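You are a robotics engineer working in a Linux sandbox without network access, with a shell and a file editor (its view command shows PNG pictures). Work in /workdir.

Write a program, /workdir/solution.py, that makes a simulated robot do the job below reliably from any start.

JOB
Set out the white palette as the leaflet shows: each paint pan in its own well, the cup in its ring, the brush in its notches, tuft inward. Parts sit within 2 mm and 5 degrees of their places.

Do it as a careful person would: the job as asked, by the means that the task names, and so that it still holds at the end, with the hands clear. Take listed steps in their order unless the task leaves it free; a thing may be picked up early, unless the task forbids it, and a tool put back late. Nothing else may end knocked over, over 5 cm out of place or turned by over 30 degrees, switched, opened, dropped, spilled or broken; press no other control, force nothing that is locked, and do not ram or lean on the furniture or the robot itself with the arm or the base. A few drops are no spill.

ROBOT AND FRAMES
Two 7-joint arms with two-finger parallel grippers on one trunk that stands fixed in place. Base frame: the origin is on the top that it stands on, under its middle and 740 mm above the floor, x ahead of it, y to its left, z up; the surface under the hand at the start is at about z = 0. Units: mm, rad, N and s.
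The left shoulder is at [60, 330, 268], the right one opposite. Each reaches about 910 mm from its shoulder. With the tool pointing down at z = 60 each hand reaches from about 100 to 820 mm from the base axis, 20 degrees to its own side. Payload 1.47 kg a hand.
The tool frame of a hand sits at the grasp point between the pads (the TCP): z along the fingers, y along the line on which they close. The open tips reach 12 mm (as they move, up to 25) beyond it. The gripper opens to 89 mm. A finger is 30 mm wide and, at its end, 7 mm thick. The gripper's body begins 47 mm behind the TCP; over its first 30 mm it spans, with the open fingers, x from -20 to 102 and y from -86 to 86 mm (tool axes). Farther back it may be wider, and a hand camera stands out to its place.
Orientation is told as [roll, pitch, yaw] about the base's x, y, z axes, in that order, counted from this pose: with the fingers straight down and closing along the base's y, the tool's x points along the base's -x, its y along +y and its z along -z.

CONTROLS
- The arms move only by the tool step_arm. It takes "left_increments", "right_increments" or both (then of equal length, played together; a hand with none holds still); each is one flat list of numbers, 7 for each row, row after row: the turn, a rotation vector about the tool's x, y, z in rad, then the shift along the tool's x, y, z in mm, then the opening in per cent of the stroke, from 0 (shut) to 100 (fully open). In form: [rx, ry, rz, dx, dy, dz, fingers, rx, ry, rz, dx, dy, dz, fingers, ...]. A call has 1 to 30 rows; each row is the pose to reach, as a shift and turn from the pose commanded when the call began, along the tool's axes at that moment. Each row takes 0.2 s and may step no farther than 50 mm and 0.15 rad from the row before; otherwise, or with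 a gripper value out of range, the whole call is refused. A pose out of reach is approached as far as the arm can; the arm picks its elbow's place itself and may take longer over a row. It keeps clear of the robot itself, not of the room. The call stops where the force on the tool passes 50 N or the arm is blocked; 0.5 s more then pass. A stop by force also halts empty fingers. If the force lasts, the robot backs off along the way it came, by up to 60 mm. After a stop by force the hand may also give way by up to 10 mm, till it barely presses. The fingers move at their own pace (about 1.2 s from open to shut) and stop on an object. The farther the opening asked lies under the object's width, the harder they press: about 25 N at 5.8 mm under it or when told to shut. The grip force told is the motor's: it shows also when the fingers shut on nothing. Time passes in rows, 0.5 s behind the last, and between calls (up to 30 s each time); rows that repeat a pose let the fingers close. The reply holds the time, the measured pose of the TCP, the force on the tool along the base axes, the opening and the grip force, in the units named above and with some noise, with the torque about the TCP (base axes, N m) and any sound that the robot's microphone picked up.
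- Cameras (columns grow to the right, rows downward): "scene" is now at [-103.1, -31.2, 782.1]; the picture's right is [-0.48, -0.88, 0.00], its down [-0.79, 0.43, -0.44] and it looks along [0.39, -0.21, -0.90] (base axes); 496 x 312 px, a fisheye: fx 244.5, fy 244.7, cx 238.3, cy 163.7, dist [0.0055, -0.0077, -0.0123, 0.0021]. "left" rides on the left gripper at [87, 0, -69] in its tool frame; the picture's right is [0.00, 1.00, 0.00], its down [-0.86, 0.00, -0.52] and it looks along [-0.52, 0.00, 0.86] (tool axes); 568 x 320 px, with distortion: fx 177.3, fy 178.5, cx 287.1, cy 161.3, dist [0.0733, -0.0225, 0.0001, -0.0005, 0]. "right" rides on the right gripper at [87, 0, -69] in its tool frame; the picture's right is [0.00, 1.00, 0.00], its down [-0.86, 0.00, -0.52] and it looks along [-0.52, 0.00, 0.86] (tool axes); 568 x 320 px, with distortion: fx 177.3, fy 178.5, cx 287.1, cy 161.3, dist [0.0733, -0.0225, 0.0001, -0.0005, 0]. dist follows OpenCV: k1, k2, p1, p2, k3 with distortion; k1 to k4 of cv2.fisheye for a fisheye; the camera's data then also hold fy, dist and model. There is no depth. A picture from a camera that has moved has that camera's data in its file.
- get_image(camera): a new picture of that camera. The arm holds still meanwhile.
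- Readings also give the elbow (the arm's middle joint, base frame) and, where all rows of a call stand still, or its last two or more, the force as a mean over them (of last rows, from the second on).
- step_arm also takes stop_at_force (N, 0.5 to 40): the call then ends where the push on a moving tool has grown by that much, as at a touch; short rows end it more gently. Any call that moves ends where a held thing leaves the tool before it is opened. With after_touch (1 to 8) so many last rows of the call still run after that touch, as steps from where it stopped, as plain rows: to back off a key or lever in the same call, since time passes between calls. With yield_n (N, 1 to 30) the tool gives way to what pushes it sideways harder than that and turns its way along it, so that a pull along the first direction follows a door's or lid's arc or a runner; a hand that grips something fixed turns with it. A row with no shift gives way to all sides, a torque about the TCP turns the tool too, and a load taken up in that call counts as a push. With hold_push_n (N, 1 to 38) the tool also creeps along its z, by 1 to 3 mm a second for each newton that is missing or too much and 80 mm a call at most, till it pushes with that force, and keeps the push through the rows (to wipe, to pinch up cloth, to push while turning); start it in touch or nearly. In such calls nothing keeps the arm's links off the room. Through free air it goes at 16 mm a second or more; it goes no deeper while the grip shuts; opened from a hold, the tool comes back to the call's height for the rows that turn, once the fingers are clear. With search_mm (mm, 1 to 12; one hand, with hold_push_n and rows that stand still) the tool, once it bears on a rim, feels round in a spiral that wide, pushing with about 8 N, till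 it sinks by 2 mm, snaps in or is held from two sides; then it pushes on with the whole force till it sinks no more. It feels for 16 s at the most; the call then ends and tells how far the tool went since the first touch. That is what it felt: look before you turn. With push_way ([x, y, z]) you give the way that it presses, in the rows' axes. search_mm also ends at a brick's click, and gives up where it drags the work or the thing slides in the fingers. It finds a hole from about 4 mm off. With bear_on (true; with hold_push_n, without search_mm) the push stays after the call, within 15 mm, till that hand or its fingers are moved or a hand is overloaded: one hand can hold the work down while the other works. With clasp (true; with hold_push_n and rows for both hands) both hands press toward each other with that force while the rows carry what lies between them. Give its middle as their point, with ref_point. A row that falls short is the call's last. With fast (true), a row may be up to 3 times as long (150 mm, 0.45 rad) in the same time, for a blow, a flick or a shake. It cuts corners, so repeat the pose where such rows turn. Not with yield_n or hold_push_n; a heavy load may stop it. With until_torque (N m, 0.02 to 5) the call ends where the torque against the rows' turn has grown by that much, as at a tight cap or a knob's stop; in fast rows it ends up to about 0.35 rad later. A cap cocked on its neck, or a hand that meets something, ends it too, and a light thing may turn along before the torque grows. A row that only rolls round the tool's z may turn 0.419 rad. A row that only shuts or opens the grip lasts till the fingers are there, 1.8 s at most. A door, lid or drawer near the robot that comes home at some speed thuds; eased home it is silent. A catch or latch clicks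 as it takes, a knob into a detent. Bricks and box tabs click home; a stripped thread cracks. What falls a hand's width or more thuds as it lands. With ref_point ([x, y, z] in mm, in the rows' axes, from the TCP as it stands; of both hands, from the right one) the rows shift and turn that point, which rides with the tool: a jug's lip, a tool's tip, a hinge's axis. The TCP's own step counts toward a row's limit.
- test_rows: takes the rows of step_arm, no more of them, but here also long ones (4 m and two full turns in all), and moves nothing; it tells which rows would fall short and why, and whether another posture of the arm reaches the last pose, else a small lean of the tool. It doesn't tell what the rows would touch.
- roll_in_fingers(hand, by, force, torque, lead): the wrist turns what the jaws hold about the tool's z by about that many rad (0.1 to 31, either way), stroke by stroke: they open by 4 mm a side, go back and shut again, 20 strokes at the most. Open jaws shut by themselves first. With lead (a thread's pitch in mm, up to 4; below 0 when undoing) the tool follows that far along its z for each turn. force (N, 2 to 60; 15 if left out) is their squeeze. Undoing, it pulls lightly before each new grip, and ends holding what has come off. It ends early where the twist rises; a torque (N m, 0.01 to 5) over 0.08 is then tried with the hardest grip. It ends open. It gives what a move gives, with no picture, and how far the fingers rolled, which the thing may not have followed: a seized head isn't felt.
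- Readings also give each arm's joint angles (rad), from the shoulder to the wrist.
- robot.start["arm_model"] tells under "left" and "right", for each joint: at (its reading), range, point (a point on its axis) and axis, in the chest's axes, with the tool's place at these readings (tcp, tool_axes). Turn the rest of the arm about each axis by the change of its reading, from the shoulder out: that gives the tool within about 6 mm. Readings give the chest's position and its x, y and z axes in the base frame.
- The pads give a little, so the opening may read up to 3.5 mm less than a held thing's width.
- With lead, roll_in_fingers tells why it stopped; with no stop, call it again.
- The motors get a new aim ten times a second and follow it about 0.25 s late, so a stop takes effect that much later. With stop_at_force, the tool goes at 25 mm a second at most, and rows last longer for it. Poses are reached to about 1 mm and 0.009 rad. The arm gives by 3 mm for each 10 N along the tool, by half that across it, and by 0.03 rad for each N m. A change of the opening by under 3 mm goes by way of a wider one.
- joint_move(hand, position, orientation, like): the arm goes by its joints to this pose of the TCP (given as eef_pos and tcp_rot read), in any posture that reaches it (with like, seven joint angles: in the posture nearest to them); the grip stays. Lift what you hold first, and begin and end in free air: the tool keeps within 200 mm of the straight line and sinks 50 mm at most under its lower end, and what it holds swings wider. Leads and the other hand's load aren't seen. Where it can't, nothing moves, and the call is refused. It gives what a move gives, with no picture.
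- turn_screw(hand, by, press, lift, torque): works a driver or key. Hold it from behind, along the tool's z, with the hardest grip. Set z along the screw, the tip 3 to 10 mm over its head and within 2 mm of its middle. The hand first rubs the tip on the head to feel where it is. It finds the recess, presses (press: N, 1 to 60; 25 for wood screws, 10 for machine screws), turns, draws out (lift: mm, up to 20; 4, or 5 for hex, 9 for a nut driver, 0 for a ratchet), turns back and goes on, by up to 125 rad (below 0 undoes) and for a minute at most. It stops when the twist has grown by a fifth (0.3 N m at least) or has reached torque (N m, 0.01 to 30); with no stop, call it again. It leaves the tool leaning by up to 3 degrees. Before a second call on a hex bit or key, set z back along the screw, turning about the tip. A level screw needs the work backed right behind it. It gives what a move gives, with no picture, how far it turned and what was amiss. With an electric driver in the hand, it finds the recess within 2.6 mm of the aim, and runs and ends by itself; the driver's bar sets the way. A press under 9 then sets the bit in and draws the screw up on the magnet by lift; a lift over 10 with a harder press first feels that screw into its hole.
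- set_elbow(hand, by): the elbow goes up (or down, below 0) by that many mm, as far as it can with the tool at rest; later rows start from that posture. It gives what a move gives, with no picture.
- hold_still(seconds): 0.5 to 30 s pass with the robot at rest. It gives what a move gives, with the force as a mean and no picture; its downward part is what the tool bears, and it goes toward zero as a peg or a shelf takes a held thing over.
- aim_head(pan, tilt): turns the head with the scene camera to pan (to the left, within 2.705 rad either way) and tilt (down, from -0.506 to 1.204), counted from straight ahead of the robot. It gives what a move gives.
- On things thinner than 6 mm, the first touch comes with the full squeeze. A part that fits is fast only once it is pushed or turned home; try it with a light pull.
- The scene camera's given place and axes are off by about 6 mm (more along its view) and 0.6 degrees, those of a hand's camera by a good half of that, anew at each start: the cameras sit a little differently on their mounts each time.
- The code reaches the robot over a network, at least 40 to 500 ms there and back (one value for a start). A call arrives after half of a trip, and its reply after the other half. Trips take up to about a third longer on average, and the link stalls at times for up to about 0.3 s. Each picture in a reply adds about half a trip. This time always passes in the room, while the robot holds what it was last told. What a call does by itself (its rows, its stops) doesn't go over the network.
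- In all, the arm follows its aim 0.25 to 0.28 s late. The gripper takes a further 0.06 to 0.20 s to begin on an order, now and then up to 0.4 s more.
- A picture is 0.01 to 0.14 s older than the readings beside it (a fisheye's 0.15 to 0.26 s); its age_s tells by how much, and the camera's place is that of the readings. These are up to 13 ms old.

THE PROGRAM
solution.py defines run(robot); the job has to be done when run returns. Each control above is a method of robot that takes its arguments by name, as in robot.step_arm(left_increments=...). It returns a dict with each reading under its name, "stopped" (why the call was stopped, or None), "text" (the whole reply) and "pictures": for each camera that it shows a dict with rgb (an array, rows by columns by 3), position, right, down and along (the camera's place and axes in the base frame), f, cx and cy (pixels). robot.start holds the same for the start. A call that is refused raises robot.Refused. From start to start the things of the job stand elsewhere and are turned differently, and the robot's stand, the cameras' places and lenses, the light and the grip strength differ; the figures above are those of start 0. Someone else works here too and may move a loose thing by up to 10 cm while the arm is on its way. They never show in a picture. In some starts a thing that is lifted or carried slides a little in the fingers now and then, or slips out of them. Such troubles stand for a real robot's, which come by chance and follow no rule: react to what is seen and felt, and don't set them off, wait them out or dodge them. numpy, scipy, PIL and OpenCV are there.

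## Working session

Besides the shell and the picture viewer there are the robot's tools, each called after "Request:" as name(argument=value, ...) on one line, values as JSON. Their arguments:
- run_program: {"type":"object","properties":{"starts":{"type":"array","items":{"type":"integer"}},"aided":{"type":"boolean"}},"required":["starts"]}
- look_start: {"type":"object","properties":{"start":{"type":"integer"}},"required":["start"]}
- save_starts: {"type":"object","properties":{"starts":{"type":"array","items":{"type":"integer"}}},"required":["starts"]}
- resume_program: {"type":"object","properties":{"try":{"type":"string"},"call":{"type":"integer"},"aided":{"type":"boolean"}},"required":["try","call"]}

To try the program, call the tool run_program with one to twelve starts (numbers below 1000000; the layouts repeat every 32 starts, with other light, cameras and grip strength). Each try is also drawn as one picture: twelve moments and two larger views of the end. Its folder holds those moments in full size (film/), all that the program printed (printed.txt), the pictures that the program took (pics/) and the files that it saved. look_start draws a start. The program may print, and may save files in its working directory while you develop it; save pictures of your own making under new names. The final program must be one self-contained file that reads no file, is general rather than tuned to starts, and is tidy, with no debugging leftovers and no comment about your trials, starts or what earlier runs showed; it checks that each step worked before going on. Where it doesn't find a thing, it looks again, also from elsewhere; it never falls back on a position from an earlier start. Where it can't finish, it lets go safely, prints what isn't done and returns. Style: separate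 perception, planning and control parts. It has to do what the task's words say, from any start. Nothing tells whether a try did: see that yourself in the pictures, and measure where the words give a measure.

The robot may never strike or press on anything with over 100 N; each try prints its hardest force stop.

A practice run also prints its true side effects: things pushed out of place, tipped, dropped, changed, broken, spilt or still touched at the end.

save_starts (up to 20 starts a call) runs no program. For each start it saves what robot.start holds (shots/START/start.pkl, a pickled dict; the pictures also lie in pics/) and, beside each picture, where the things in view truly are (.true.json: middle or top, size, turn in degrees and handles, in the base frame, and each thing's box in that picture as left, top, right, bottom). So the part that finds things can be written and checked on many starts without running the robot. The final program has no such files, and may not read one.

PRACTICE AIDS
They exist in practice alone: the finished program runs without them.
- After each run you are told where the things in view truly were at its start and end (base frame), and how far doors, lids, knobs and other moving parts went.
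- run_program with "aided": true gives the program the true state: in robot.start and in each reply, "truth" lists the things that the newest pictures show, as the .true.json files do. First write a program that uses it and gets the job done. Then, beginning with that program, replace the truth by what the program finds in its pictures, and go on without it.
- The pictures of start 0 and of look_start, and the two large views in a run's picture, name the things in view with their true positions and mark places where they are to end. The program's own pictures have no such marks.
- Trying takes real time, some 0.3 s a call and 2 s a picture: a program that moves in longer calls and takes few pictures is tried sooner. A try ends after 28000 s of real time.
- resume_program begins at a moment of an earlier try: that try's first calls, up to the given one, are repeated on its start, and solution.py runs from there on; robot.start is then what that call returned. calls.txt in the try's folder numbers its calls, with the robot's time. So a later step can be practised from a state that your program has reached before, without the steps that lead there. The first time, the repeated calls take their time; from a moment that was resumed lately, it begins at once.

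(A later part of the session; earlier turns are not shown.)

```bash
cd /workdir && cat src/p4*.py
```

```text
# ======================================================================================
# Planning
# ======================================================================================

SWIVELS = (0.0, 0.45, 0.9, -0.45, -0.9)
LEANS = (0, 12, -12, 25, -25, 35, -32, 45, 55, 62)
ROUGH_LEANS = (0, 15, 25, 35, 45, 55, 62, 70)
ROLLING_LEANS = (60, 65, -25, -30)
ROLLING_DROP = 2.5      # how far the fingertips reach under a part that they have rolled
HOVER = 55.0            # height of the hand over a grip while it travels and looks
SAFE_GAP = 18.0         # that a travelling arm keeps from all things
APPROACH_PLAY = 14.0    # how much wider than a part the fingers are when they come
RELEASE_PLAY = 6.0      # and when they leave
STRADDLE = 76.0         # opening with which they reach past the curve of an arm's foot
COLUMN_RADIUS = 79.0    # of that foot, with the margin that the robot keeps from itself
CORE_RADIUS = 70.0      # the same for fingertips on the table, which may come nearer


def finger_balls(opening):
    """Spheres that cover the fingers, in the tool's frame."""
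    inner, tip = opening / 2, tip_depth(opening)
    balls = [(x, inner + 3.5, tip - back, 3.8) for x in (-12, -4, 4, 12) for back in (3.5, 12)]
    balls += [(x, inner + 6, tip - back, 7) for x in (-9, 0, 9) for back in (24, 38)]
    return np.vstack([balls, np.array(balls) * [1, -1, 1, 1]])


def gripper_balls(opening):
    """Spheres that cover the knuckles, the gripper's body and the camera."""
    return np.array([(0, side * y, z, radius) for side in (-1, 1)
                     for y, z, radius in [(opening / 2 + 14, -36, 17), (opening / 4 + 32, -62, 24), (20, -105, 40)]]
                    + [(87, 0, -72, 22), (55, 0, -100, 18)])


def carry_balls(frames, balls):
    """Spheres moved by each of several frames."""
    centres = balls[:, :3] @ frames[:, :3, :3].transpose(0, 2, 1) + frames[:, None, :3, 3]
    return np.dstack([centres, np.broadcast_to(balls[:, 3], centres.shape[:2])])


def fingertips(tools, opening):
    """The two corners of the fingers' ends for each of several tool poses."""
    return carry_balls(tools, np.array([(x, 0, tip_depth(opening), 0) for x in (-15, 15)]))[..., :3]


def ball_gaps(balls, others):
    """The least distance between two sets of spheres, for each posture."""
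    distances = norm(balls[..., :, None, :3] - others[..., None, :, :3], axis=-1)
    return (distances - balls[..., :, None, 3] - others[..., None, :, 3]).min(axis=(-1, -2))


class Arm:
    """Kinematics and shape of one arm; its methods take many postures at once."""

    def __init__(self, hand, start):
        model = start["arm_model"][hand]
        chest, tool = np.eye(4), np.eye(4)
        chest[:3, :3], chest[:3, 3] = np.transpose(start["chest axes"]), start["chest position"]
        tool[:3, :3], tool[:3, 3] = np.transpose(model["tool_axes"]), model["tcp"]
        self.side = 1 if hand == "left" else -1
        self.at, self.range = np.array(model["at"]), np.array(model["range"])
        self.points, self.axes = carry(chest, model["point"]), unit(np.array(model["axis"])) @ chest[:3, :3].T
        self.tool = chest @ tool
        self.base = self.points[0] * [1, 1, 0]
        self.column = Solid(drum(COLUMN_RADIUS, 0, 150) + self.base)
        self.core = Solid(drum(CORE_RADIUS, 0, 150) + self.base)
        self.link_of, self.shape = self.model_balls()

    def model_balls(self):
        """Spheres that cover the links in the model's posture, and the link of each."""
        _, shoulder, upper_end, elbow, wrist, _, flange = self.points
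        across_shoulder, across_elbow, across_wrist = self.axes[[1, 3, 5]] * self.side
        upper, down = unit(upper_end - shoulder), self.tool[:3, 2]
        fore = self.axes[4] * np.sign(self.axes[4] @ (wrist - elbow))
        links = [[(self.base + [0, 0, z], 55) for z in (40, 85, 130, 175, 220)],
                 [(shoulder + 5 * across_shoulder, 62)],
                 [(shoulder - 62 * across_shoulder, 58), (shoulder + 70 * upper - 45 * across_shoulder, 55),
                  (shoulder + 140 * upper, 55), (shoulder + 210 * upper, 50)],
                 [(elbow, 55)],
                 [(elbow + 55 * across_elbow, 50), (wrist - 282 * fore + 35 * across_elbow, 48), (wrist - 222 * fore, 48)],
                 [(wrist - 162 * fore, 46), (wrist - 102 * fore, 44), (wrist - 45 * fore - 20 * across_wrist, 38),
                  (wrist - 35 * across_wrist, 42)],
                 [(wrist + 30 * across_wrist, 42), *[(flange - back * down, 45) for back in (95, 45, 0)]]]
        return (np.array([index for index, link in enumerate(links) for _ in link]),
                np.array([(*centre, radius) for link in links for centre, radius in link]))

    def motions(self, joints):
        """How each link has moved from the model's posture: postures x 8 x 4 x 4."""
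        turns = Rotation.from_rotvec(((joints - self.at)[..., None] * self.axes).reshape(-1, 3)).as_matrix()
        motions = np.tile(np.eye(4), (len(joints), 8, 1, 1))
        motions[:, 1:, :3, :3] = turns.reshape(-1, 7, 3, 3)
        motions[:, 1:, :3, 3] = self.points - np.einsum("njab,jb->nja", motions[:, 1:, :3, :3], self.points)
        for link in range(2, 8):
            motions[:, link] = motions[:, link - 1] @ motions[:, link]
        return motions

    def tools(self, joints):
        return self.motions(joints)[:, 7] @ self.tool

    def balls(self, joints, opening):
        """Spheres on the links, then on the gripper without its fingers."""
        motions = self.motions(joints)
        links = np.einsum("nmab,mb->nma", motions[:, self.link_of, :3], np.c_[self.shape[:, :3], np.ones(len(self.shape))])
        links = np.dstack([links, np.broadcast_to(self.shape[:, 3], links.shape[:2])])
        return np.hstack([links, carry_balls(motions[:, 7] @ self.tool, gripper_balls(opening))])

    def own_gaps(self, balls):
        """How far wrist and gripper keep from the arm's column and upper part."""
        return ball_gaps(balls[:, np.searchsorted(self.link_of, 6):], balls[:, :np.searchsorted(self.link_of, 3)])

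    def refine(self, tools, joints, rounds=14):
        """Postures near the given ones that reach the tool poses with the third joint kept; NaN for none."""
        joints = np.array(joints, float)
        for _ in range(rounds):
            motions = self.motions(joints)
            reached = motions[:, 7] @ self.tool
            axes = np.einsum("njab,jb->nja", motions[:, :7, :3, :3], self.axes)
            points = np.einsum("njab,jb->nja", motions[:, :7, :3, :3], self.points) + motions[:, :7, :3, 3]
            slopes = np.dstack([np.cross(axes, reached[:, None, :3, 3] - points), 200 * axes])
            slopes[:, 2] = 0
            turn = Rotation.from_matrix(tools[:, :3, :3] @ reached[:, :3, :3].transpose(0, 2, 1)).as_rotvec()
            error = np.hstack([tools[:, :3, 3] - reached[:, :3, 3], 200 * turn])
            step = (slopes @ np.linalg.solve(slopes.transpose(0, 2, 1) @ slopes + 30 * np.eye(6), error[..., None]))[..., 0]
            joints += step / np.maximum(1, abs(step).max(axis=1, keepdims=True) / 0.5)
        joints[:, 6] = (joints[:, 6] + np.pi) % (2 * np.pi) - np.pi
        return joints, (norm(error, axis=1) < 1) & (self.slack(joints) > 0.07) & (joints[:, 3] > 0.65)

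    def slack(self, joints):
        return np.minimum(joints - self.range[:, 0], self.range[:, 1] - joints).min(axis=1)

    def postures(self, tools):
        """For each tool pose a posture at each swivel of the elbow, and whether it reaches the pose."""
        wrists = tools[:, :3, 3] - 247 * tools[:, :3, 2] - self.base
        azimuths = np.arctan2(wrists[:, 1], wrists[:, 0])
        yaws = np.arctan2(tools[:, 0, 1], -tools[:, 1, 1])
        seeds = np.tile([0, 0.1, 0, 2.2, 0, 0.85, 0.0], (len(tools), 1))
        seeds[:, 0], seeds[:, 6] = -self.side * azimuths, -self.side * (azimuths - yaws)
        found = {0.0: self.refine(tools, seeds)}
        for swivel in SWIVELS[1:]:
            step = np.sign(swivel) * SWIVELS[1]
            found[swivel] = self.refine(tools, found[swivel - step][0] + [-step, 0, step, 0, 0, 0, 0], 9)
        return tuple(np.stack(values, axis=1) for values in zip(*found.values()))

    def over_table(self, radius, azimuth, height):
        """An upright tool pose about the arm's base with the wrist in the middle of its range."""
        return pose(*self.base, azimuth) @ pose(radius, 0, height, 180) @ TOOL_DOWN


@dataclass
class Stance:
    """A pose of a tool with the posture that holds it."""
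    hand: str
    tool: np.ndarray
    joints: np.ndarray
    cost: float = 0.0


@dataclass
class Grip:
    """A way to hold a part, and the stances above where it is taken and where it is put."""
    width: float
    opening: float          # of the fingers as they come
    hold: np.ndarray        # the tool's pose in the part's frame
    take: Stance
    put: Stance = None

    @property
    def cost(self):
        return self.take.cost + self.put.cost


def corner_ahead(lean):
    """How far from a part's middle the lowest corner of leaning fingers lies in a plain grip."""
    return np.interp(abs(lean), [0, 12, 25, 45, 55], [15, 8, 3.4, 0, -1])


def holding(kind, yaw, width, lean, tips, shift=0.0):
    """The tool's pose in a part's frame, with the lowest corner of the fingers at the height tips."""
    tool = pose(yaw=yaw, pitch=lean) @ TOOL_DOWN
    downhill = np.sign(lean)
    corner = carry(tool, [-15 * downhill, 0, tip_depth(width)])
    ahead = downhill * corner_ahead(lean) + (downhill or 1) * shift
    tool[:3, 3] = carry(pose(kind.grip_x, 0, tips - 0.7 * abs(downhill), yaw), [ahead, 0, 0]) - corner
    return tool


def pinched_area(kind, hold, width):
    """How much of a part's side lies between the pads."""
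    corners = cv2.convexHull(carry(inv(hold), kind.shape)[:, [0, 2]].astype(np.float32))
    pad = np.array([(-15, -10), (15, -10), (15, tip_depth(width)), (-15, tip_depth(width))], np.float32)
    return cv2.intersectConvexConvex(corners, pad)[0]


def rolling(kind, hold):
    """A toppled part's frame in the one that it has once the side from which the hand came is up."""
    return kind.roll @ pose(yaw=180 * (hold[0, 2] > 0))


def leaning_cost(lean):
    return max(lean / 12, -lean / 8)


def square_holds(kind, tips):
    """Width, hold and cost of the grips that leave no doubt how a part lies in the fingers."""
    return [(width, pose(yaw=turn) @ holding(kind, yaw, width, lean, tips), leaning_cost(lean))
            for yaw, width in kind.grips for lean in LEANS for turn in kind.alike]


@functools.cache
def rough_holds(kind):
    """The same for grips that only serve to fetch a part out of a corner: high, off its middle or askew."""
    holds = []
    for yaw in range(0, 360, 180 if kind is BRUSH else 15):
        width = kind.grips[0][1] if kind in (BRUSH, CUP) else np.ptp(carry(pose(yaw=-yaw), kind.shape)[:, 1]).round()
        askew = abs(np.sin(np.radians(2 * yaw))) * (kind is not CUP)
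        shifts = (-60, -45, -30, -15, 15, 30, 45, 60) if kind is BRUSH else (-4, 0, 4, 8, 11)
        for lean, shift, tips in itertools.product(ROUGH_LEANS, shifts, np.arange(3, kind.lying + kind.top - 3, 3.5)):
            hold = holding(kind, yaw, width, lean, tips - kind.lying, shift)
            area = pinched_area(kind, hold, width)
            if area > 25:
                holds.append((width, hold, leaning_cost(lean) + 3 * askew + 3 * shift / max(shifts) * np.sign(shift) + 60 / area))
    return holds


def touching(tool, point):
    """A tool's pose shifted so that the lowest part of its shut fingertips rests on a point."""
    tips = fingertips(tool[None], 0)[0]
    height = tips[:, 2].min()
    return pose(*(point - [*tips[tips[:, 2] < height + 2, :2].mean(axis=0), height])) @ tool


def looking(target, distance, yaw, elevation):
    """The tool's pose at which its camera looks at a point."""
    tool = pose(yaw=yaw, pitch=elevation - 90 + CAMERA_SLANT) @ TOOL_DOWN
    sight = np.array([-np.sin(np.radians(CAMERA_SLANT)), 0, np.cos(np.radians(CAMERA_SLANT))])
    tool[:3, 3] = target - carry(tool, CAMERA_MOUNT + distance * sight)
    return tool


def crowding(gap, least, scale):
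    """The cost of a gap: endless below the least one, and fading beyond it."""
    return np.where(gap < least, np.inf, 4 * np.exp(-np.maximum(gap - least, 0) / scale))


class Planner:
    """Chooses hands, grips, postures and routes that keep clear of all that is known."""

    def __init__(self, start, scene):
        self.scene = scene
        self.arms = {hand: Arm(hand, start) for hand in HANDS}
        self.failed = []    # (hand, tool pose) that the robot could not take up
        self.random = np.random.default_rng(0)

    @staticmethod
    def other(hand):
        return HANDS[1 - HANDS.index(hand)]

    def arm_gaps(self, hand, balls, low):
        """How far an arm's moving spheres keep from the room, the low obstacles and the arm itself."""
        arm = self.arms[hand]
        moving = balls[:, np.searchsorted(arm.link_of, 2):]
        fixed = gaps(self.scene.room.solids + HEAD_POST + [TABLE] + low, moving).min(axis=1)
        return np.minimum(fixed, arm.own_gaps(balls))

    def rests(self, hand):
        """Stances in which a hand can wait, high over the table."""
        arm = self.arms[hand]
        tools = np.array([arm.over_table(radius, azimuth * arm.side, 370)
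                          for azimuth in (0, 35, 70, 105, -30) for radius in (300, 200)])
        joints, valid = arm.postures(tools)
        pairs = np.argwhere(valid & (np.abs(SWIVELS) != SWIVELS[1]))
        clear = self.arm_gaps(hand, arm.balls(joints[tuple(pairs.T)], STROKE), [])
        return [Stance(hand, tools[i], joints[i, j], 0.05 * i + abs(SWIVELS[j]) + float(crowding(gap, 0, 20)))
                for (i, j), gap in zip(pairs, clear) if gap >= min(30, clear.max())]

    def foot_gaps(self, tools, opening):
        """How far the fingers keep from the arms' feet."""
        return gaps([arm.column for arm in self.arms.values()], carry_balls(tools, finger_balls(opening))).min(axis=1)

    def stances(self, hand, tools, opening, lift=0.0, without=None, floor=0.0):
        """For each tool pose the best stance, lift above it; its cost is endless if there is none.

        The fingers may touch what is no higher than the floor, and the thing named as without.
        """
        arm, other = self.arms[hand], self.arms[self.other(hand)]
        things = self.scene.solids(without)
        low = things + [arm.column, other.column]
        near_fingers = [solid for solid in things + [arm.core, other.core] + self.scene.room.solids + HEAD_POST
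                        if solid.high[2] > floor + 1]
        tool_costs = crowding(gaps(near_fingers, carry_balls(tools, finger_balls(opening))).min(axis=1), 0.5, 2.5)
        hindered = gaps(low + self.scene.room.solids + [TABLE], carry_balls(tools, gripper_balls(opening))).min(axis=1) < 5
        tool_costs[hindered | (self.foot_gaps(raised(tools, lift), opening) < 0)] = np.inf
        for i in np.flatnonzero(np.isfinite(tool_costs)):
            if any(failed == hand and is_near(raised(tools[i], lift), tool, 8, 8) for failed, tool in self.failed):
                tool_costs[i] = np.inf
        free = np.isfinite(tool_costs)
        joints, costs = np.zeros((len(tools), len(SWIVELS), 7)), np.full((len(tools), len(SWIVELS)), np.inf)
        valid = np.zeros(costs.shape, bool)
        if free.any():
            joints[free], valid[free] = arm.postures(tools[free])
        rows, columns = np.nonzero(valid)
        if len(rows):
            below = joints[rows, columns]
            above, reached = arm.refine(raised(tools[rows], lift), below, 6)
            waiting = other.balls(np.array([rest.joints for rest in self.rests(self.other(hand))]), STROKE)
            balls = [arm.balls(postures, opening) for postures in (below, above)]
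            gap = np.minimum(*[self.arm_gaps(hand, spheres, low) for spheres in balls])
            gap = np.minimum(gap, np.max([ball_gaps(balls[0][:, -14:], spheres[:12]) for spheres in waiting], axis=0))
            costs[rows, columns] = (crowding(gap, 5, 12) + crowding(arm.slack(below), 0, 0.08)
                                    + crowding(np.maximum(below[:, 5], 0), 0, 0.1) + crowding(below[:, 3], 0.6, 0.15)
                                    + np.where(reached & (abs(above - below).max(axis=1) < 0.8), 0, np.inf))
            joints[rows, columns] = above
        costs += tool_costs[:, None] + 0.6 * np.abs(SWIVELS)
        return [Stance(hand, raised(tool, lift), joints[i, j], costs[i, j])
                for i, (tool, j) in enumerate(zip(tools, costs.argmin(axis=1)))]

    def viewpoints(self, hand, target, distances, elevations, opening=STROKE):
        """The stances from which a hand's camera looks at a point, the easiest first."""
        tools = np.array([looking(target, distance, yaw, elevation) for distance in distances
                          for elevation in elevations for yaw in range(0, 360, 30)])
        stances = self.stances(hand, tools[tools[:, 2, 3] > 95], opening)
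        return sorted((stance for stance in stances if stance.cost < 3), key=lambda stance: stance.cost)

    @staticmethod
    def effort(stance, joints):
        return 0.15 * norm(stance.joints - joints)

    @staticmethod
    def most_different(stances, visited):
        """The stance that is least like those visited, if one is unlike them all."""
        def novelty(stance):
            differences = [difference(stance.tool, other.tool) for other in visited]
            return min((distance / 3 + angle for distance, angle in differences), default=100)

        fresh = [stance for stance in stances if novelty(stance) > 30]
        return max(fresh, key=lambda stance: novelty(stance) - 25 * stance.cost, default=None)

    def surface_under(self, frame):
        return PLATE_TOP if self.scene.is_over_palette(frame) else 0.0

    def takes(self, thing, hands, holds, least_opening=0.0):
        """The grips with which a thing can be taken in one of the given holds, the easiest first."""
        room, floor, grips = self.scene.room, self.surface_under(thing.pose), []
        for hand, width in itertools.product(hands, sorted({width for width, _, _ in holds})):
            opening = max(width + (RELEASE_PLAY if floor else APPROACH_PLAY), least_opening)
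            chosen, costs = map(np.array, zip(*[(hold, cost) for across, hold, cost in holds if across == width]))
            tools = thing.pose @ chosen
            if not floor and thing.kind is not BRUSH:
                costs += 1 - room.grid.read(room.bare, carry_balls(tools, finger_balls(opening + 8))).mean(axis=1)
            costs[self.foot_gaps(tools, width) < CORE_RADIUS - COLUMN_RADIUS] = np.inf
            costs[fingertips(tools, width)[..., 2].min(axis=1) < floor + 0.5] = np.inf
            for stance, hold, cost in zip(self.stances(hand, tools, opening, HOVER, thing, floor), chosen, costs):
                stance.cost += cost
                grips += [Grip(width, opening, hold, stance)] if stance.cost < np.inf else []
        return sorted(grips, key=lambda grip: grip.take.cost)

    def square_takes(self, thing, hands, tips):
        tips = max(tips, self.surface_under(thing.pose) + 1.5 - thing.pose[2, 3])
        return self.takes(thing, hands, square_holds(thing.kind, tips))

    def put(self, hand, kind, goal, hold, width, without=None):
        """The best stance over a goal for a part that is held in a given way."""
        tools = np.array([goal @ pose(yaw=yaw) @ hold for yaw in kind.alike])
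        stances = self.stances(hand, tools, width + RELEASE_PLAY, HOVER, without, self.surface_under(goal))
        return min(stances, key=lambda stance: stance.cost)

    def complete(self, grips, thing, goal):
        """Of the grips that take a thing, the one that best brings it to a goal; None if none does."""
        best, least, tried = None, np.inf, set()
        for grip in grips:
            way = (grip.take.hand, grip.width, round(grip.hold[2, 0], 2))
            if grip.take.cost < least and way not in tried:
                tried.add(way)
                put = self.put(grip.take.hand, thing.kind, goal, grip.hold, grip.width, thing)
                if grip.take.cost + put.cost < least:
                    best = replace(grip, put=put)
                    least = best.cost
        return best

    def grip(self, thing, goal, hands):
        """The best way to bring a thing to its place in one go, or to roll it if it has toppled; or None."""
        if thing.kind is not BRUSH and self.scene.is_over_palette(thing.pose):
            return None     # it may lie tilted there, and has to be set on the table first
        if thing.kind.rolled:
            return self.roll(thing)
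        tips = max(thing.kind.tips, PLATE_TOP + 1.5 - goal[2, 3])
        return self.complete(self.square_takes(thing, hands, tips), thing, goal)

    def rolling_takes(self, thing):
        """The grips on a toppled thing that leave the fingers clear of the table after a quarter turn."""
        kind, holds = thing.kind, []
        width, back = kind.grips[0][1], kind.shape[:, 0].min()
        tips = max(2.5, self.surface_under(thing.pose) + 1.5 - thing.pose[2, 3])
        for lean, side in itertools.product(ROLLING_LEANS, (0, 180) if kind.rolled.rolled else (0,)):
            shift = back + 30 * np.cos(np.radians(lean)) - ROLLING_DROP - corner_ahead(lean)
            holds.append((width, holding(kind, side + 180 * (lean < 0), width, lean, tips, shift), leaning_cost(lean)))
        return self.takes(thing, HANDS, holds)

    def roll(self, thing):
        """The best way to set a toppled thing down on the table again after a quarter turn, or None."""
        kind, grips = thing.kind, self.rolling_takes(thing)
        for spot in self.free_spots(kind.rolled, thing.pose)[:40] if grips else []:
            for grip in grips[:4]:
                hold = rolling(kind, grip.hold) @ grip.hold
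                put = self.put(grip.take.hand, kind.rolled, spot, hold, grip.width, thing)
                if put.cost < 4 and (not kind.rolled.rolled or self.rolling_takes(Thing(kind.rolled, spot))):
                    return replace(grip, put=put)
        return None

    def free_spots(self, kind, near):
        """Poses on the bare table with room around them, those near a point first."""
        room, grid = self.scene.room, Grid((140, -500), (460, 900), 40)
        points = grid.at(0).reshape(-1, 3)
        space = np.minimum(room.grid.read(ndimage.distance_transform_edt(room.bare) * room.grid.cell, points),
                           gaps(self.scene.solids(), np.c_[points, np.zeros(len(points))]))
        for arm in self.arms.values():
            space[norm(points - arm.base, axis=1) < 240] = 0
        points, space = points[space > 35], space[space > 35]
        order = np.argsort(norm(points[:, :2] - near[:2, 3], axis=1) - 5 * space)
        spots = [pose(*points[i, :2], kind.lying, yaw) for i in order[:12]
                 for yaw in {PAN: (0, 45), CUP: (0,)}.get(kind, range(0, 360, 45))]
        solids = self.scene.solids() + room.solids
        return [spot for spot in spots if room.grid.read(room.bare, kind.body(spot)).all()
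                and gaps(solids, carry_balls(spot[None], kind.balls)).min() > 10]

    def relay(self, thing, goal, hands):
        """A grip that brings a thing to a spot from which one of the hands can bring it to the goal."""
        kind = thing.kind
        grips = (self.square_takes(thing, HANDS, max(kind.tips, 1.5 - kind.lying))
                 or self.takes(thing, HANDS, rough_holds(kind)) or self.takes(thing, HANDS, rough_holds(kind), STRADDLE))
        spots = self.free_spots(kind, thing.pose)[:8] + self.free_spots(kind, goal)[:16]
        for spot in spots if grips else []:
            first = self.grip(Thing(kind, spot), goal, hands) and self.complete(grips, thing, spot)
            if first:
                return first
        return None

    def clearance(self, hand, joints, opening, load, others):
        """For postures of a travelling arm, the gap to all things, the other arm's spheres included."""
        arm = self.arms[hand]
        low = self.scene.solids() + [arm.column for arm in self.arms.values()]
        balls = arm.balls(joints, opening)
        ends = carry_balls(arm.tools(joints), np.vstack([finger_balls(opening)[::2], load]))
        return np.min([self.arm_gaps(hand, balls, low), ball_gaps(np.hstack([balls, ends]), others) - 10,
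                       ball_gaps(ends, balls[:, :np.searchsorted(arm.link_of, 3)]),
                       gaps(self.scene.room.solids + HEAD_POST + low + [LOW_CLUTTER], ends).min(axis=1)], axis=0)

    def route(self, hand, start, goal, opening, load, others):
        """Postures to pass on the way from one to another; None if there is no free way."""
        arm, ends = self.arms[hand], np.array([start, goal])
        end_gaps = self.clearance(hand, ends, opening, load, others)

        def shortfalls(postures):
            """How much postures lack of a safe gap; only near its ends may the way be as tight as they are."""
            wanted = np.minimum((end_gaps - 2 + 20 * cdist(postures, ends, "chebyshev")).min(axis=1), SAFE_GAP)
            gap = self.clearance(hand, postures, opening, load, others)
            return np.where(gap < np.minimum(wanted - 3, 7), np.inf, np.maximum(wanted - gap, 0))

        def worst_shortfalls(legs):
            ways = [np.linspace(a, b, 3 + int(abs(b - a).max() / 0.15 + abs(b - a)[:4].max() / 0.07)) for a, b in legs]
            return np.maximum.reduceat(shortfalls(np.vstack(ways)), np.cumsum([0] + [len(way) for way in ways[:-1]]))

        def best_way(nodes):
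            heights = arm.tools(nodes)[:, 2, 3]
            lengths = np.triu(0.3 + cdist(nodes, nodes) + np.maximum.outer(heights, heights) / 150, 1)
            legs = np.argwhere(lengths)
            lengths[tuple(legs.T)] += worst_shortfalls(nodes[legs]) ** 2
            totals, previous = dijkstra(lengths, directed=False, indices=0, return_predecessors=True)
            way = [1]
            while totals[1] < np.inf and previous[way[0]]:
                way.insert(0, previous[way[0]])
            return list(nodes[way]) if totals[1] < np.inf else None

        if not worst_shortfalls([ends])[0]:
            return [goal]
        for scatter in (0, 8, 14):
            nodes = [start, goal]
            for end in ends:
                for postures, count in [(self.stopovers(arm, end), 7), (self.detours(arm, end, 12 * scatter), scatter)]:
                    nodes += list(postures[shortfalls(postures) < 3][:count]) if len(postures) else []
            if way := best_way(np.array(nodes)):
                return way
        return None

    @staticmethod
    def shifted(arm, joints, shifts, swivels=0.0):
        """Postures near a given one that hold the tool shifted, but turned the same."""
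        tools = np.tile(arm.tools(joints[None]), (len(shifts), 1, 1))
        tools[:, :3, 3] += shifts
        postures, valid = arm.refine(tools, joints + np.outer(swivels * np.ones(len(shifts)), [-1, 0, 1, 0, 0, 0, 0]))
        return postures[valid & (abs(postures - joints)[:, 6] < 2)]

    def outward(self, tool):
        """A step away from the nearer of the arms' feet."""
        return 40 * unit(min(((tool[:3, 3] - arm.base) * [1, 1, 0] for arm in self.arms.values()), key=norm))

    def way_up(self, tool, opening):
        """The poses by which a tool leaves with a part: straight up, or first away from a foot that is in the way."""
        if self.foot_gaps(raised(tool, HOVER)[None], opening)[0] > 0:
            return [raised(tool, HOVER)]
        return [pose(*self.outward(tool)) @ raised(tool, height) for height in (5, HOVER)]

    def backed_off(self, hand, joints, opening):
        """A posture with the hand farther from an arm's foot if it is close to one, or else the same."""
        arm = self.arms[hand]
        tool = arm.tools(joints[None])
        balls = carry_balls(tool, np.vstack([finger_balls(opening), gripper_balls(opening)]))
        if gaps([foot.column for foot in self.arms.values()], balls).min() < 20:
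            return next(iter(self.shifted(arm, joints, [self.outward(tool[0])])), joints)
        return joints

    def stopovers(self, arm, joints):
        """Postures higher up, and nearer to the middle of the arm's reach."""
        position = arm.tools(joints[None])[0, :3, 3]
        outward = (position - arm.base) * [1, 1, 0]
        shifts = [unit(outward) * radius - outward + [0, 0, rise]
                  for radius in (norm(outward), 310) for rise in (30, 110, max(370 - position[2], 0))]
        folded = [joints[0] + joints[2], -0.6, 0, 2.15, 0, 1.6, joints[6]]
        return np.vstack([self.shifted(arm, joints, shifts), folded])

    def detours(self, arm, joints, count):
        """Postures scattered above and around a given one."""
        if not count:
            return []
        shifts = self.random.uniform([-120, -250, 0], [300, 250, 200], (count, 3)) * self.random.uniform(0.2, 1, (count, 1))
        return self.shifted(arm, joints, shifts, self.random.normal(0, 0.4, count))
```

```bash
cd /workdir && sed -n 1,330p src/p5*.py
```

```text
# ======================================================================================
# Control
# ======================================================================================

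PUSH = 7.0      # N with which a part is pressed home
GIVE = 0.3      # mm by which the arm gives for each N
HOPS = [(0, 0), (1.6, 0), (-1.6, 0), (0, 1.4), (0, -1.4), (3.2, 0), (-3.2, 0),
        (1.6, 1.4), (-1.6, -1.4), (1.6, -1.4), (-1.6, 1.4), (0, 2.8), (0, -2.8), (0, 0)]


class Setback(Exception):
    """A step did not work out; it is to be planned and tried anew."""


class Slip(Exception):
    """A part has left the fingers."""


class Lost(Exception):
    """A part is nowhere to be seen."""


@dataclass
class Load:
    """A part in a hand."""
    name: str
    thing: Thing
    width: float
    pose: np.ndarray    # in the tool's frame


class Rig:
    """The robot's calls and its latest readings."""

    def __init__(self, robot):
        self.robot, self.readings = robot, robot.start
        self.lenses = {hand: np.zeros(len(LENS_SPREAD)) for hand in HANDS}
        self.fingers = dict.fromkeys(HANDS, STROKE)
        self.loads = dict.fromkeys(HANDS)
        self.last_known = {}    # where each part was last seen or held

    def tool(self, hand):
        return twist(self.readings[f"{hand}_eef_pos"],
                     Rotation.from_euler("xyz", self.readings[f"{hand}_tcp_rot"]).as_rotvec()) @ TOOL_DOWN

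    def joints(self, hand):
        return np.array(self.readings[f"{hand}_joint angles"])

    def opening(self, hand):
        return self.readings[f"{hand}_gripper_width"]

    def call(self, control, **arguments):
        """Runs a control that moves something; tells whether it ran to its end."""
        try:
            self.readings = getattr(self.robot, control)(**arguments)
        except self.robot.Refused as refusal:
            raise Setback(f"{control} was refused: {refusal}") from None
        for hand, load in self.loads.items():
            if load and not self.is_holding(hand, load.thing.kind, load.width):
                self.loads[hand], self.last_known[load.name] = None, self.tool(hand)
                raise Slip("it left the fingers")
        return not self.readings["stopped"]

    def is_holding(self, hand, kind, width):
        least = min(across for _, across in kind.grips)
        return least - 4.5 < self.opening(hand) < width + 3 and "left the tool" not in str(self.readings["stopped"])

    def rows(self, hand, goal, step, pause):
        """Rows that lead in a straight line from the tool's measured pose to a goal."""
        change = inv(self.tool(hand)) @ goal
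        change = np.r_[Rotation.from_matrix(change[:3, :3]).as_rotvec(), change[:3, 3]]
        count = int(np.clip(np.ceil(max(norm(change[:3]) / 0.1, norm(change[3:]) / step)), 1, 30 - pause))
        shares = np.minimum(np.arange(1, count + pause + 1) / count, 1)
        rows = np.c_[np.outer(shares, change), np.full(len(shares), 100 * self.fingers[hand] / STROKE)]
        return {f"{hand}_increments": rows.ravel().tolist()}

    def glide(self, hand, goal, step=20.0, pause=1, **options):
        return self.call("step_arm", **self.rows(hand, goal, step, pause), **options)

    def can_glide(self, hand, goal):
        return "fall short" not in self.robot.test_rows(**self.rows(hand, goal, 20, 0))["text"]

    def rise(self, hand, height, step=20.0):
        return self.glide(hand, raised(self.tool(hand), height), step, 0)

    def press(self, hand):
        """Presses straight down and gives way sideways; gives the pose reached, and takes the push off again."""
        tool = self.tool(hand)
        self.glide(hand, tool, pause=8, hold_push_n=PUSH, yield_n=1, push_way=(-tool[2, :3]).tolist())
        pressed = self.tool(hand)
        debug('press', self.readings[hand + '_ft_force'], self.readings['stopped'])
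        self.rise(hand, PUSH * GIVE)
        return pressed

    def set_fingers(self, hand, opening):
        self.fingers[hand] = opening
        self.glide(hand, self.tool(hand), pause=2)

    def swing(self, hand, tool, joints):
        orientation = Rotation.from_matrix((tool @ TOOL_DOWN)[:3, :3]).as_euler("xyz")
        return self.call("joint_move", hand=hand, position=tool[:3, 3].tolist(),
                         orientation=orientation.tolist(), like=joints.tolist())

    def view(self, camera, picture=None):
        picture = picture or self.robot.get_image(camera=camera)["pictures"][camera]
        if camera not in HANDS:
            return View(picture)
        tool, load = self.tool(camera), self.loads[camera]
        return View(picture, self.lenses[camera], tool, self.opening(camera),
                    [load.thing.kind.body(tool @ load.pose)] if load else [])


class Worker:
    """Does the job step by step, and checks each step by sight and touch."""

    def __init__(self, robot):
        self.rig, self.scene = Rig(robot), Scene()
        self.planner = Planner(robot.start, self.scene)
        self.calibrated = []

    # ---- Moving ----------------------------------------------------------------------

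    def arm_balls(self, hand, joints):
        arm = self.planner.arms[hand]
        return np.hstack([arm.balls(joints, self.rig.opening(hand)),
                          carry_balls(arm.tools(joints), np.array([[0, 0, 0, 45]]))])

    def refuse(self, stance, why):
        """Gives up a stance, so that the next plan does without it."""
        self.planner.failed.append((stance.hand, stance.tool))
        raise Setback(why)

    def swing(self, hand, tool, joints, halvings=3):
        """Moves an arm by its joints; a move that the robot refuses is made in halves, or else in a straight line."""
        rig, middle = self.rig, (self.rig.joints(hand) + joints) / 2
        try:
            return rig.swing(hand, tool, joints)
        except Setback:
            if not halvings:
                return rig.can_glide(hand, tool) and rig.glide(hand, tool)
        halfway = self.planner.arms[hand].tools(middle[None])[0]
        return self.swing(hand, halfway, middle, halvings - 1) and self.swing(hand, tool, joints, halvings - 1)

    def follow_route(self, stance):
        """Takes an arm to a stance, round all obstacles and the other arm; tells whether there was a free way."""
        rig, hand, other = self.rig, stance.hand, Planner.other(stance.hand)
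        arm, load = self.planner.arms[hand], rig.loads[hand]
        held = carry_balls(load.pose[None], load.thing.kind.balls)[0] if load else np.zeros((0, 4))
        here, waiting = rig.joints(hand), self.arm_balls(other, rig.joints(other)[None])
        start, goal = (self.planner.backed_off(hand, joints, rig.opening(hand)) for joints in (here, stance.joints))
        way = self.planner.route(hand, start, goal, rig.opening(hand), held, waiting)
        if way is None:
            return False
        postures = [start]
        for joints in way:
            pieces = int(np.ceil(max(abs(joints - postures[-1]) / [0.8, 0.8, 0.8, 0.8, 1.5, 1.5, 3.2]) + 1e-6))
            postures += list(np.linspace(postures[-1], joints, pieces + 1)[1:])
        tools = arm.tools(np.array(postures))
        moves = [functools.partial(self.swing, hand, *pair) for pair in zip(tools[1:], postures[1:])]
        if start is not here:
            moves.insert(0, functools.partial(rig.glide, hand, tools[0]))
        if goal is stance.joints:
            moves[-1] = functools.partial(self.swing, hand, stance.tool, goal)
        else:
            moves.append(functools.partial(rig.glide, hand, stance.tool))
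        if not all(move() for move in moves):
            self.refuse(stance, "the arm did not get through")
        return True

    def make_room(self, stance):
        """Brings the other arm out of the way to a stance; tells whether it could."""
        rig, hand, other = self.rig, stance.hand, Planner.other(stance.hand)
        lowest, _ = self.planner.arms[hand].refine(raised(stance.tool, -HOVER)[None], stance.joints[None], 6)
        ends = self.arm_balls(hand, np.vstack([rig.joints(hand), stance.joints, lowest]))
        swept = self.arm_balls(hand, np.linspace(rig.joints(hand), stance.joints, 8))

        def hindrance(joints):
            waiting = self.arm_balls(other, joints[None])
            return (np.maximum(70 - ball_gaps(ends, waiting).min(), 0) / 10
                    + np.clip(40 - ball_gaps(swept, waiting).min(), 0, 60) / 30)

        rest = min(self.planner.rests(other), key=lambda rest: rest.cost + hindrance(rest.joints))
        is_clear = hindrance(rig.joints(other)) < rest.cost + hindrance(rest.joints) + 0.3
        return (is_clear and rig.tool(other)[2, 3] > 300) or self.follow_route(rest)

    def retire(self, hand):
        """Takes an arm to the best rest that it can get to."""
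        rests = sorted(self.planner.rests(hand), key=lambda rest: rest.cost)
        return any(self.follow_route(rest) for rest in rests[:4])

    def travel(self, stance):
        """Takes an arm to a stance; if the arms block each other, it goes by way of a rest."""
        def go():
            return self.make_room(stance) and self.follow_route(stance)

        if not (go() or (self.retire(stance.hand) and go())):
            self.refuse(stance, "no free way was found")

    def park(self):
        if not all([self.retire(hand) for hand in sorted(HANDS, key=lambda hand: self.rig.tool(hand)[2, 3])]):
            raise Setback("no free way to a rest was found")

    def settle(self, hand, goal):
        """Brings the tool to a pose as exactly as it can."""
        for _ in range(2):
            tool = self.rig.tool(hand)
            if apart(tool, goal) < 0.3 and is_near(tool, goal, 1.5, 0.7):
                break
            if not self.rig.glide(hand, goal, 4, stop_at_force=4):
                raise Setback("the hand met something")

    # ---- Looking ---------------------------------------------------------------------

    def look(self, hand, for_parts=True):
        """Takes a picture with a hand's camera and brings the scene up to date."""
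        scene, view = self.scene, self.rig.view(hand)
        if hand in self.calibrated:
            scene.follow_palette(view)
            scene.room.add(view)
        if for_parts:
            scene.find_parts(view)
        return view

    def look_at(self, target, distances, elevations=(90, 70), hands=HANDS):
        """Brings the camera that gets there most easily over a point; gives its hand, or None."""
        stances = [stance for hand in hands
                   for stance in self.planner.viewpoints(hand, target, distances, elevations, self.rig.opening(hand))]
        for stance in sorted(stances, key=lambda stance: stance.cost + self.planner.effort(stance, self.rig.joints(stance.hand)))[:3]:
            with contextlib.suppress(Setback):
                self.travel(stance)
                return stance.hand
        return None

    def lookouts(self, xs, spacing):
        return [np.array([x, y, 0.0]) for x in xs for y in np.arange(self.scene.room.left - 170, -520, -spacing)]

    def survey(self):
        """Maps the room, finds the palette, calibrates the cameras on it and finds the parts."""
        rig, scene = self.rig, self.scene
        for camera, picture in rig.robot.start["pictures"].items():
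            scene.room.add(rig.view(camera, picture))
        for hand in HANDS:
            rig.rise(hand, max(350 - rig.tool(hand)[2, 3], 0), 40)
        scene.room.add(rig.view("scene"))
        self.park()
        for pan in (0.7, -0.6, 0.0):
            rig.call("aim_head", pan=pan, tilt=1.0)
            scene.room.add(rig.view("scene"))
        views = []
        for target in self.lookouts([250], 210):
            hand = self.look_at(target, (400,))
            if hand:
                views.append((hand, rig.view(hand)))
                scene.room.add(views[-1][1])
        for _, view in sorted(views, key=lambda pair: abs(pair[1].origin[1] - 100)):
            if scene.find_palette(view, free_lens=True):
                break
        if scene.palette is None:
            self.search_palette(pose(250))
        for hand in sorted(HANDS, key=lambda hand: norm(self.planner.arms[hand].base - scene.palette[:3, 3])):
            views += [(hand, view) for view in self.calibrate(hand)]
        if not self.calibrated:
            raise Setback("no camera could be calibrated on the palette")
        for hand, view in sorted(views, key=lambda pair: pair[0] in self.calibrated):
            scene.find_parts(view)
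        scene.room.rebuild()

    def calibrate(self, hand):
        """Corrects a hand's camera by pictures of the palette from several sides; gives those pictures."""
        rig, scene = self.rig, self.scene
        views, visited = [], []
        for _ in range(10):
            stances = self.planner.viewpoints(hand, carry(scene.palette, [0, 0, PLATE_TOP]), (185, 260), (90, 62))
            stance = self.planner.most_different(stances, visited)
            if stance is None or len(views) == 5:
                break
            visited.append(stance)
            try:
                self.travel(stance)
            except Setback:
                continue
            view = rig.view(hand)
            scene.room.add(view)
            fit = fit_palette(views + [view], scene.palette, scene, (8, 6, 4, 3, 2, 1.5), free_lens=True)
            if fit.holds:
                views.append(view)
                rig.lenses[hand][:] = fit.lens
                scene.move_palette(fit.pose)
            else:
                before = scene.palette
                if scene.find_palette(view, free_lens=True) and (len(views) < 2 or not is_near(before, scene.palette, 10, 3)):
                    views, visited = [view], [stance]
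                else:
                    scene.move_palette(before)
        if len(views) >= 4:
            self.calibrated.append(hand)
        return views

    def search(self, around, is_found, hands=HANDS):
        """Looks over the table, first where something was last known to be, until it is found."""
        def nearest_first(targets):
            return sorted(targets, key=lambda target: norm(target[:2] - around[:2, 3]))

        for targets, distances in [([around[:3, 3] * [1, 1, 0]], (260, 330)),
                                   (nearest_first(self.lookouts([250], 210)), (400,)),
                                   (nearest_first(self.lookouts([90, 420], 170)), (260, 330))]:
            for target in targets:
                hand = self.look_at(target, distances, hands=hands)
                if hand and is_found(hand):
                    return True
        return False

    def search_palette(self, around, hands=HANDS):
        def is_found(hand):
            if hand in self.calibrated:
                return self.look(hand, for_parts=False).palette is not None
            return self.scene.find_palette(self.rig.view(hand), free_lens=True)

        if not self.search(around, is_found, hands):
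            raise Setback("the palette was not found")

    def locate(self, name):
        """The loose thing of this name; unless it is known, it is searched for, upright or fallen over."""
        scene, examined = self.scene, []
        around = self.rig.last_known.get(name, scene.palette)

        def has_toppled_at(place):
            if name in PAINTS and all(apart(place, other) > 25 for other in examined):
                examined.append(place)
                with contextlib.suppress(Setback):
```

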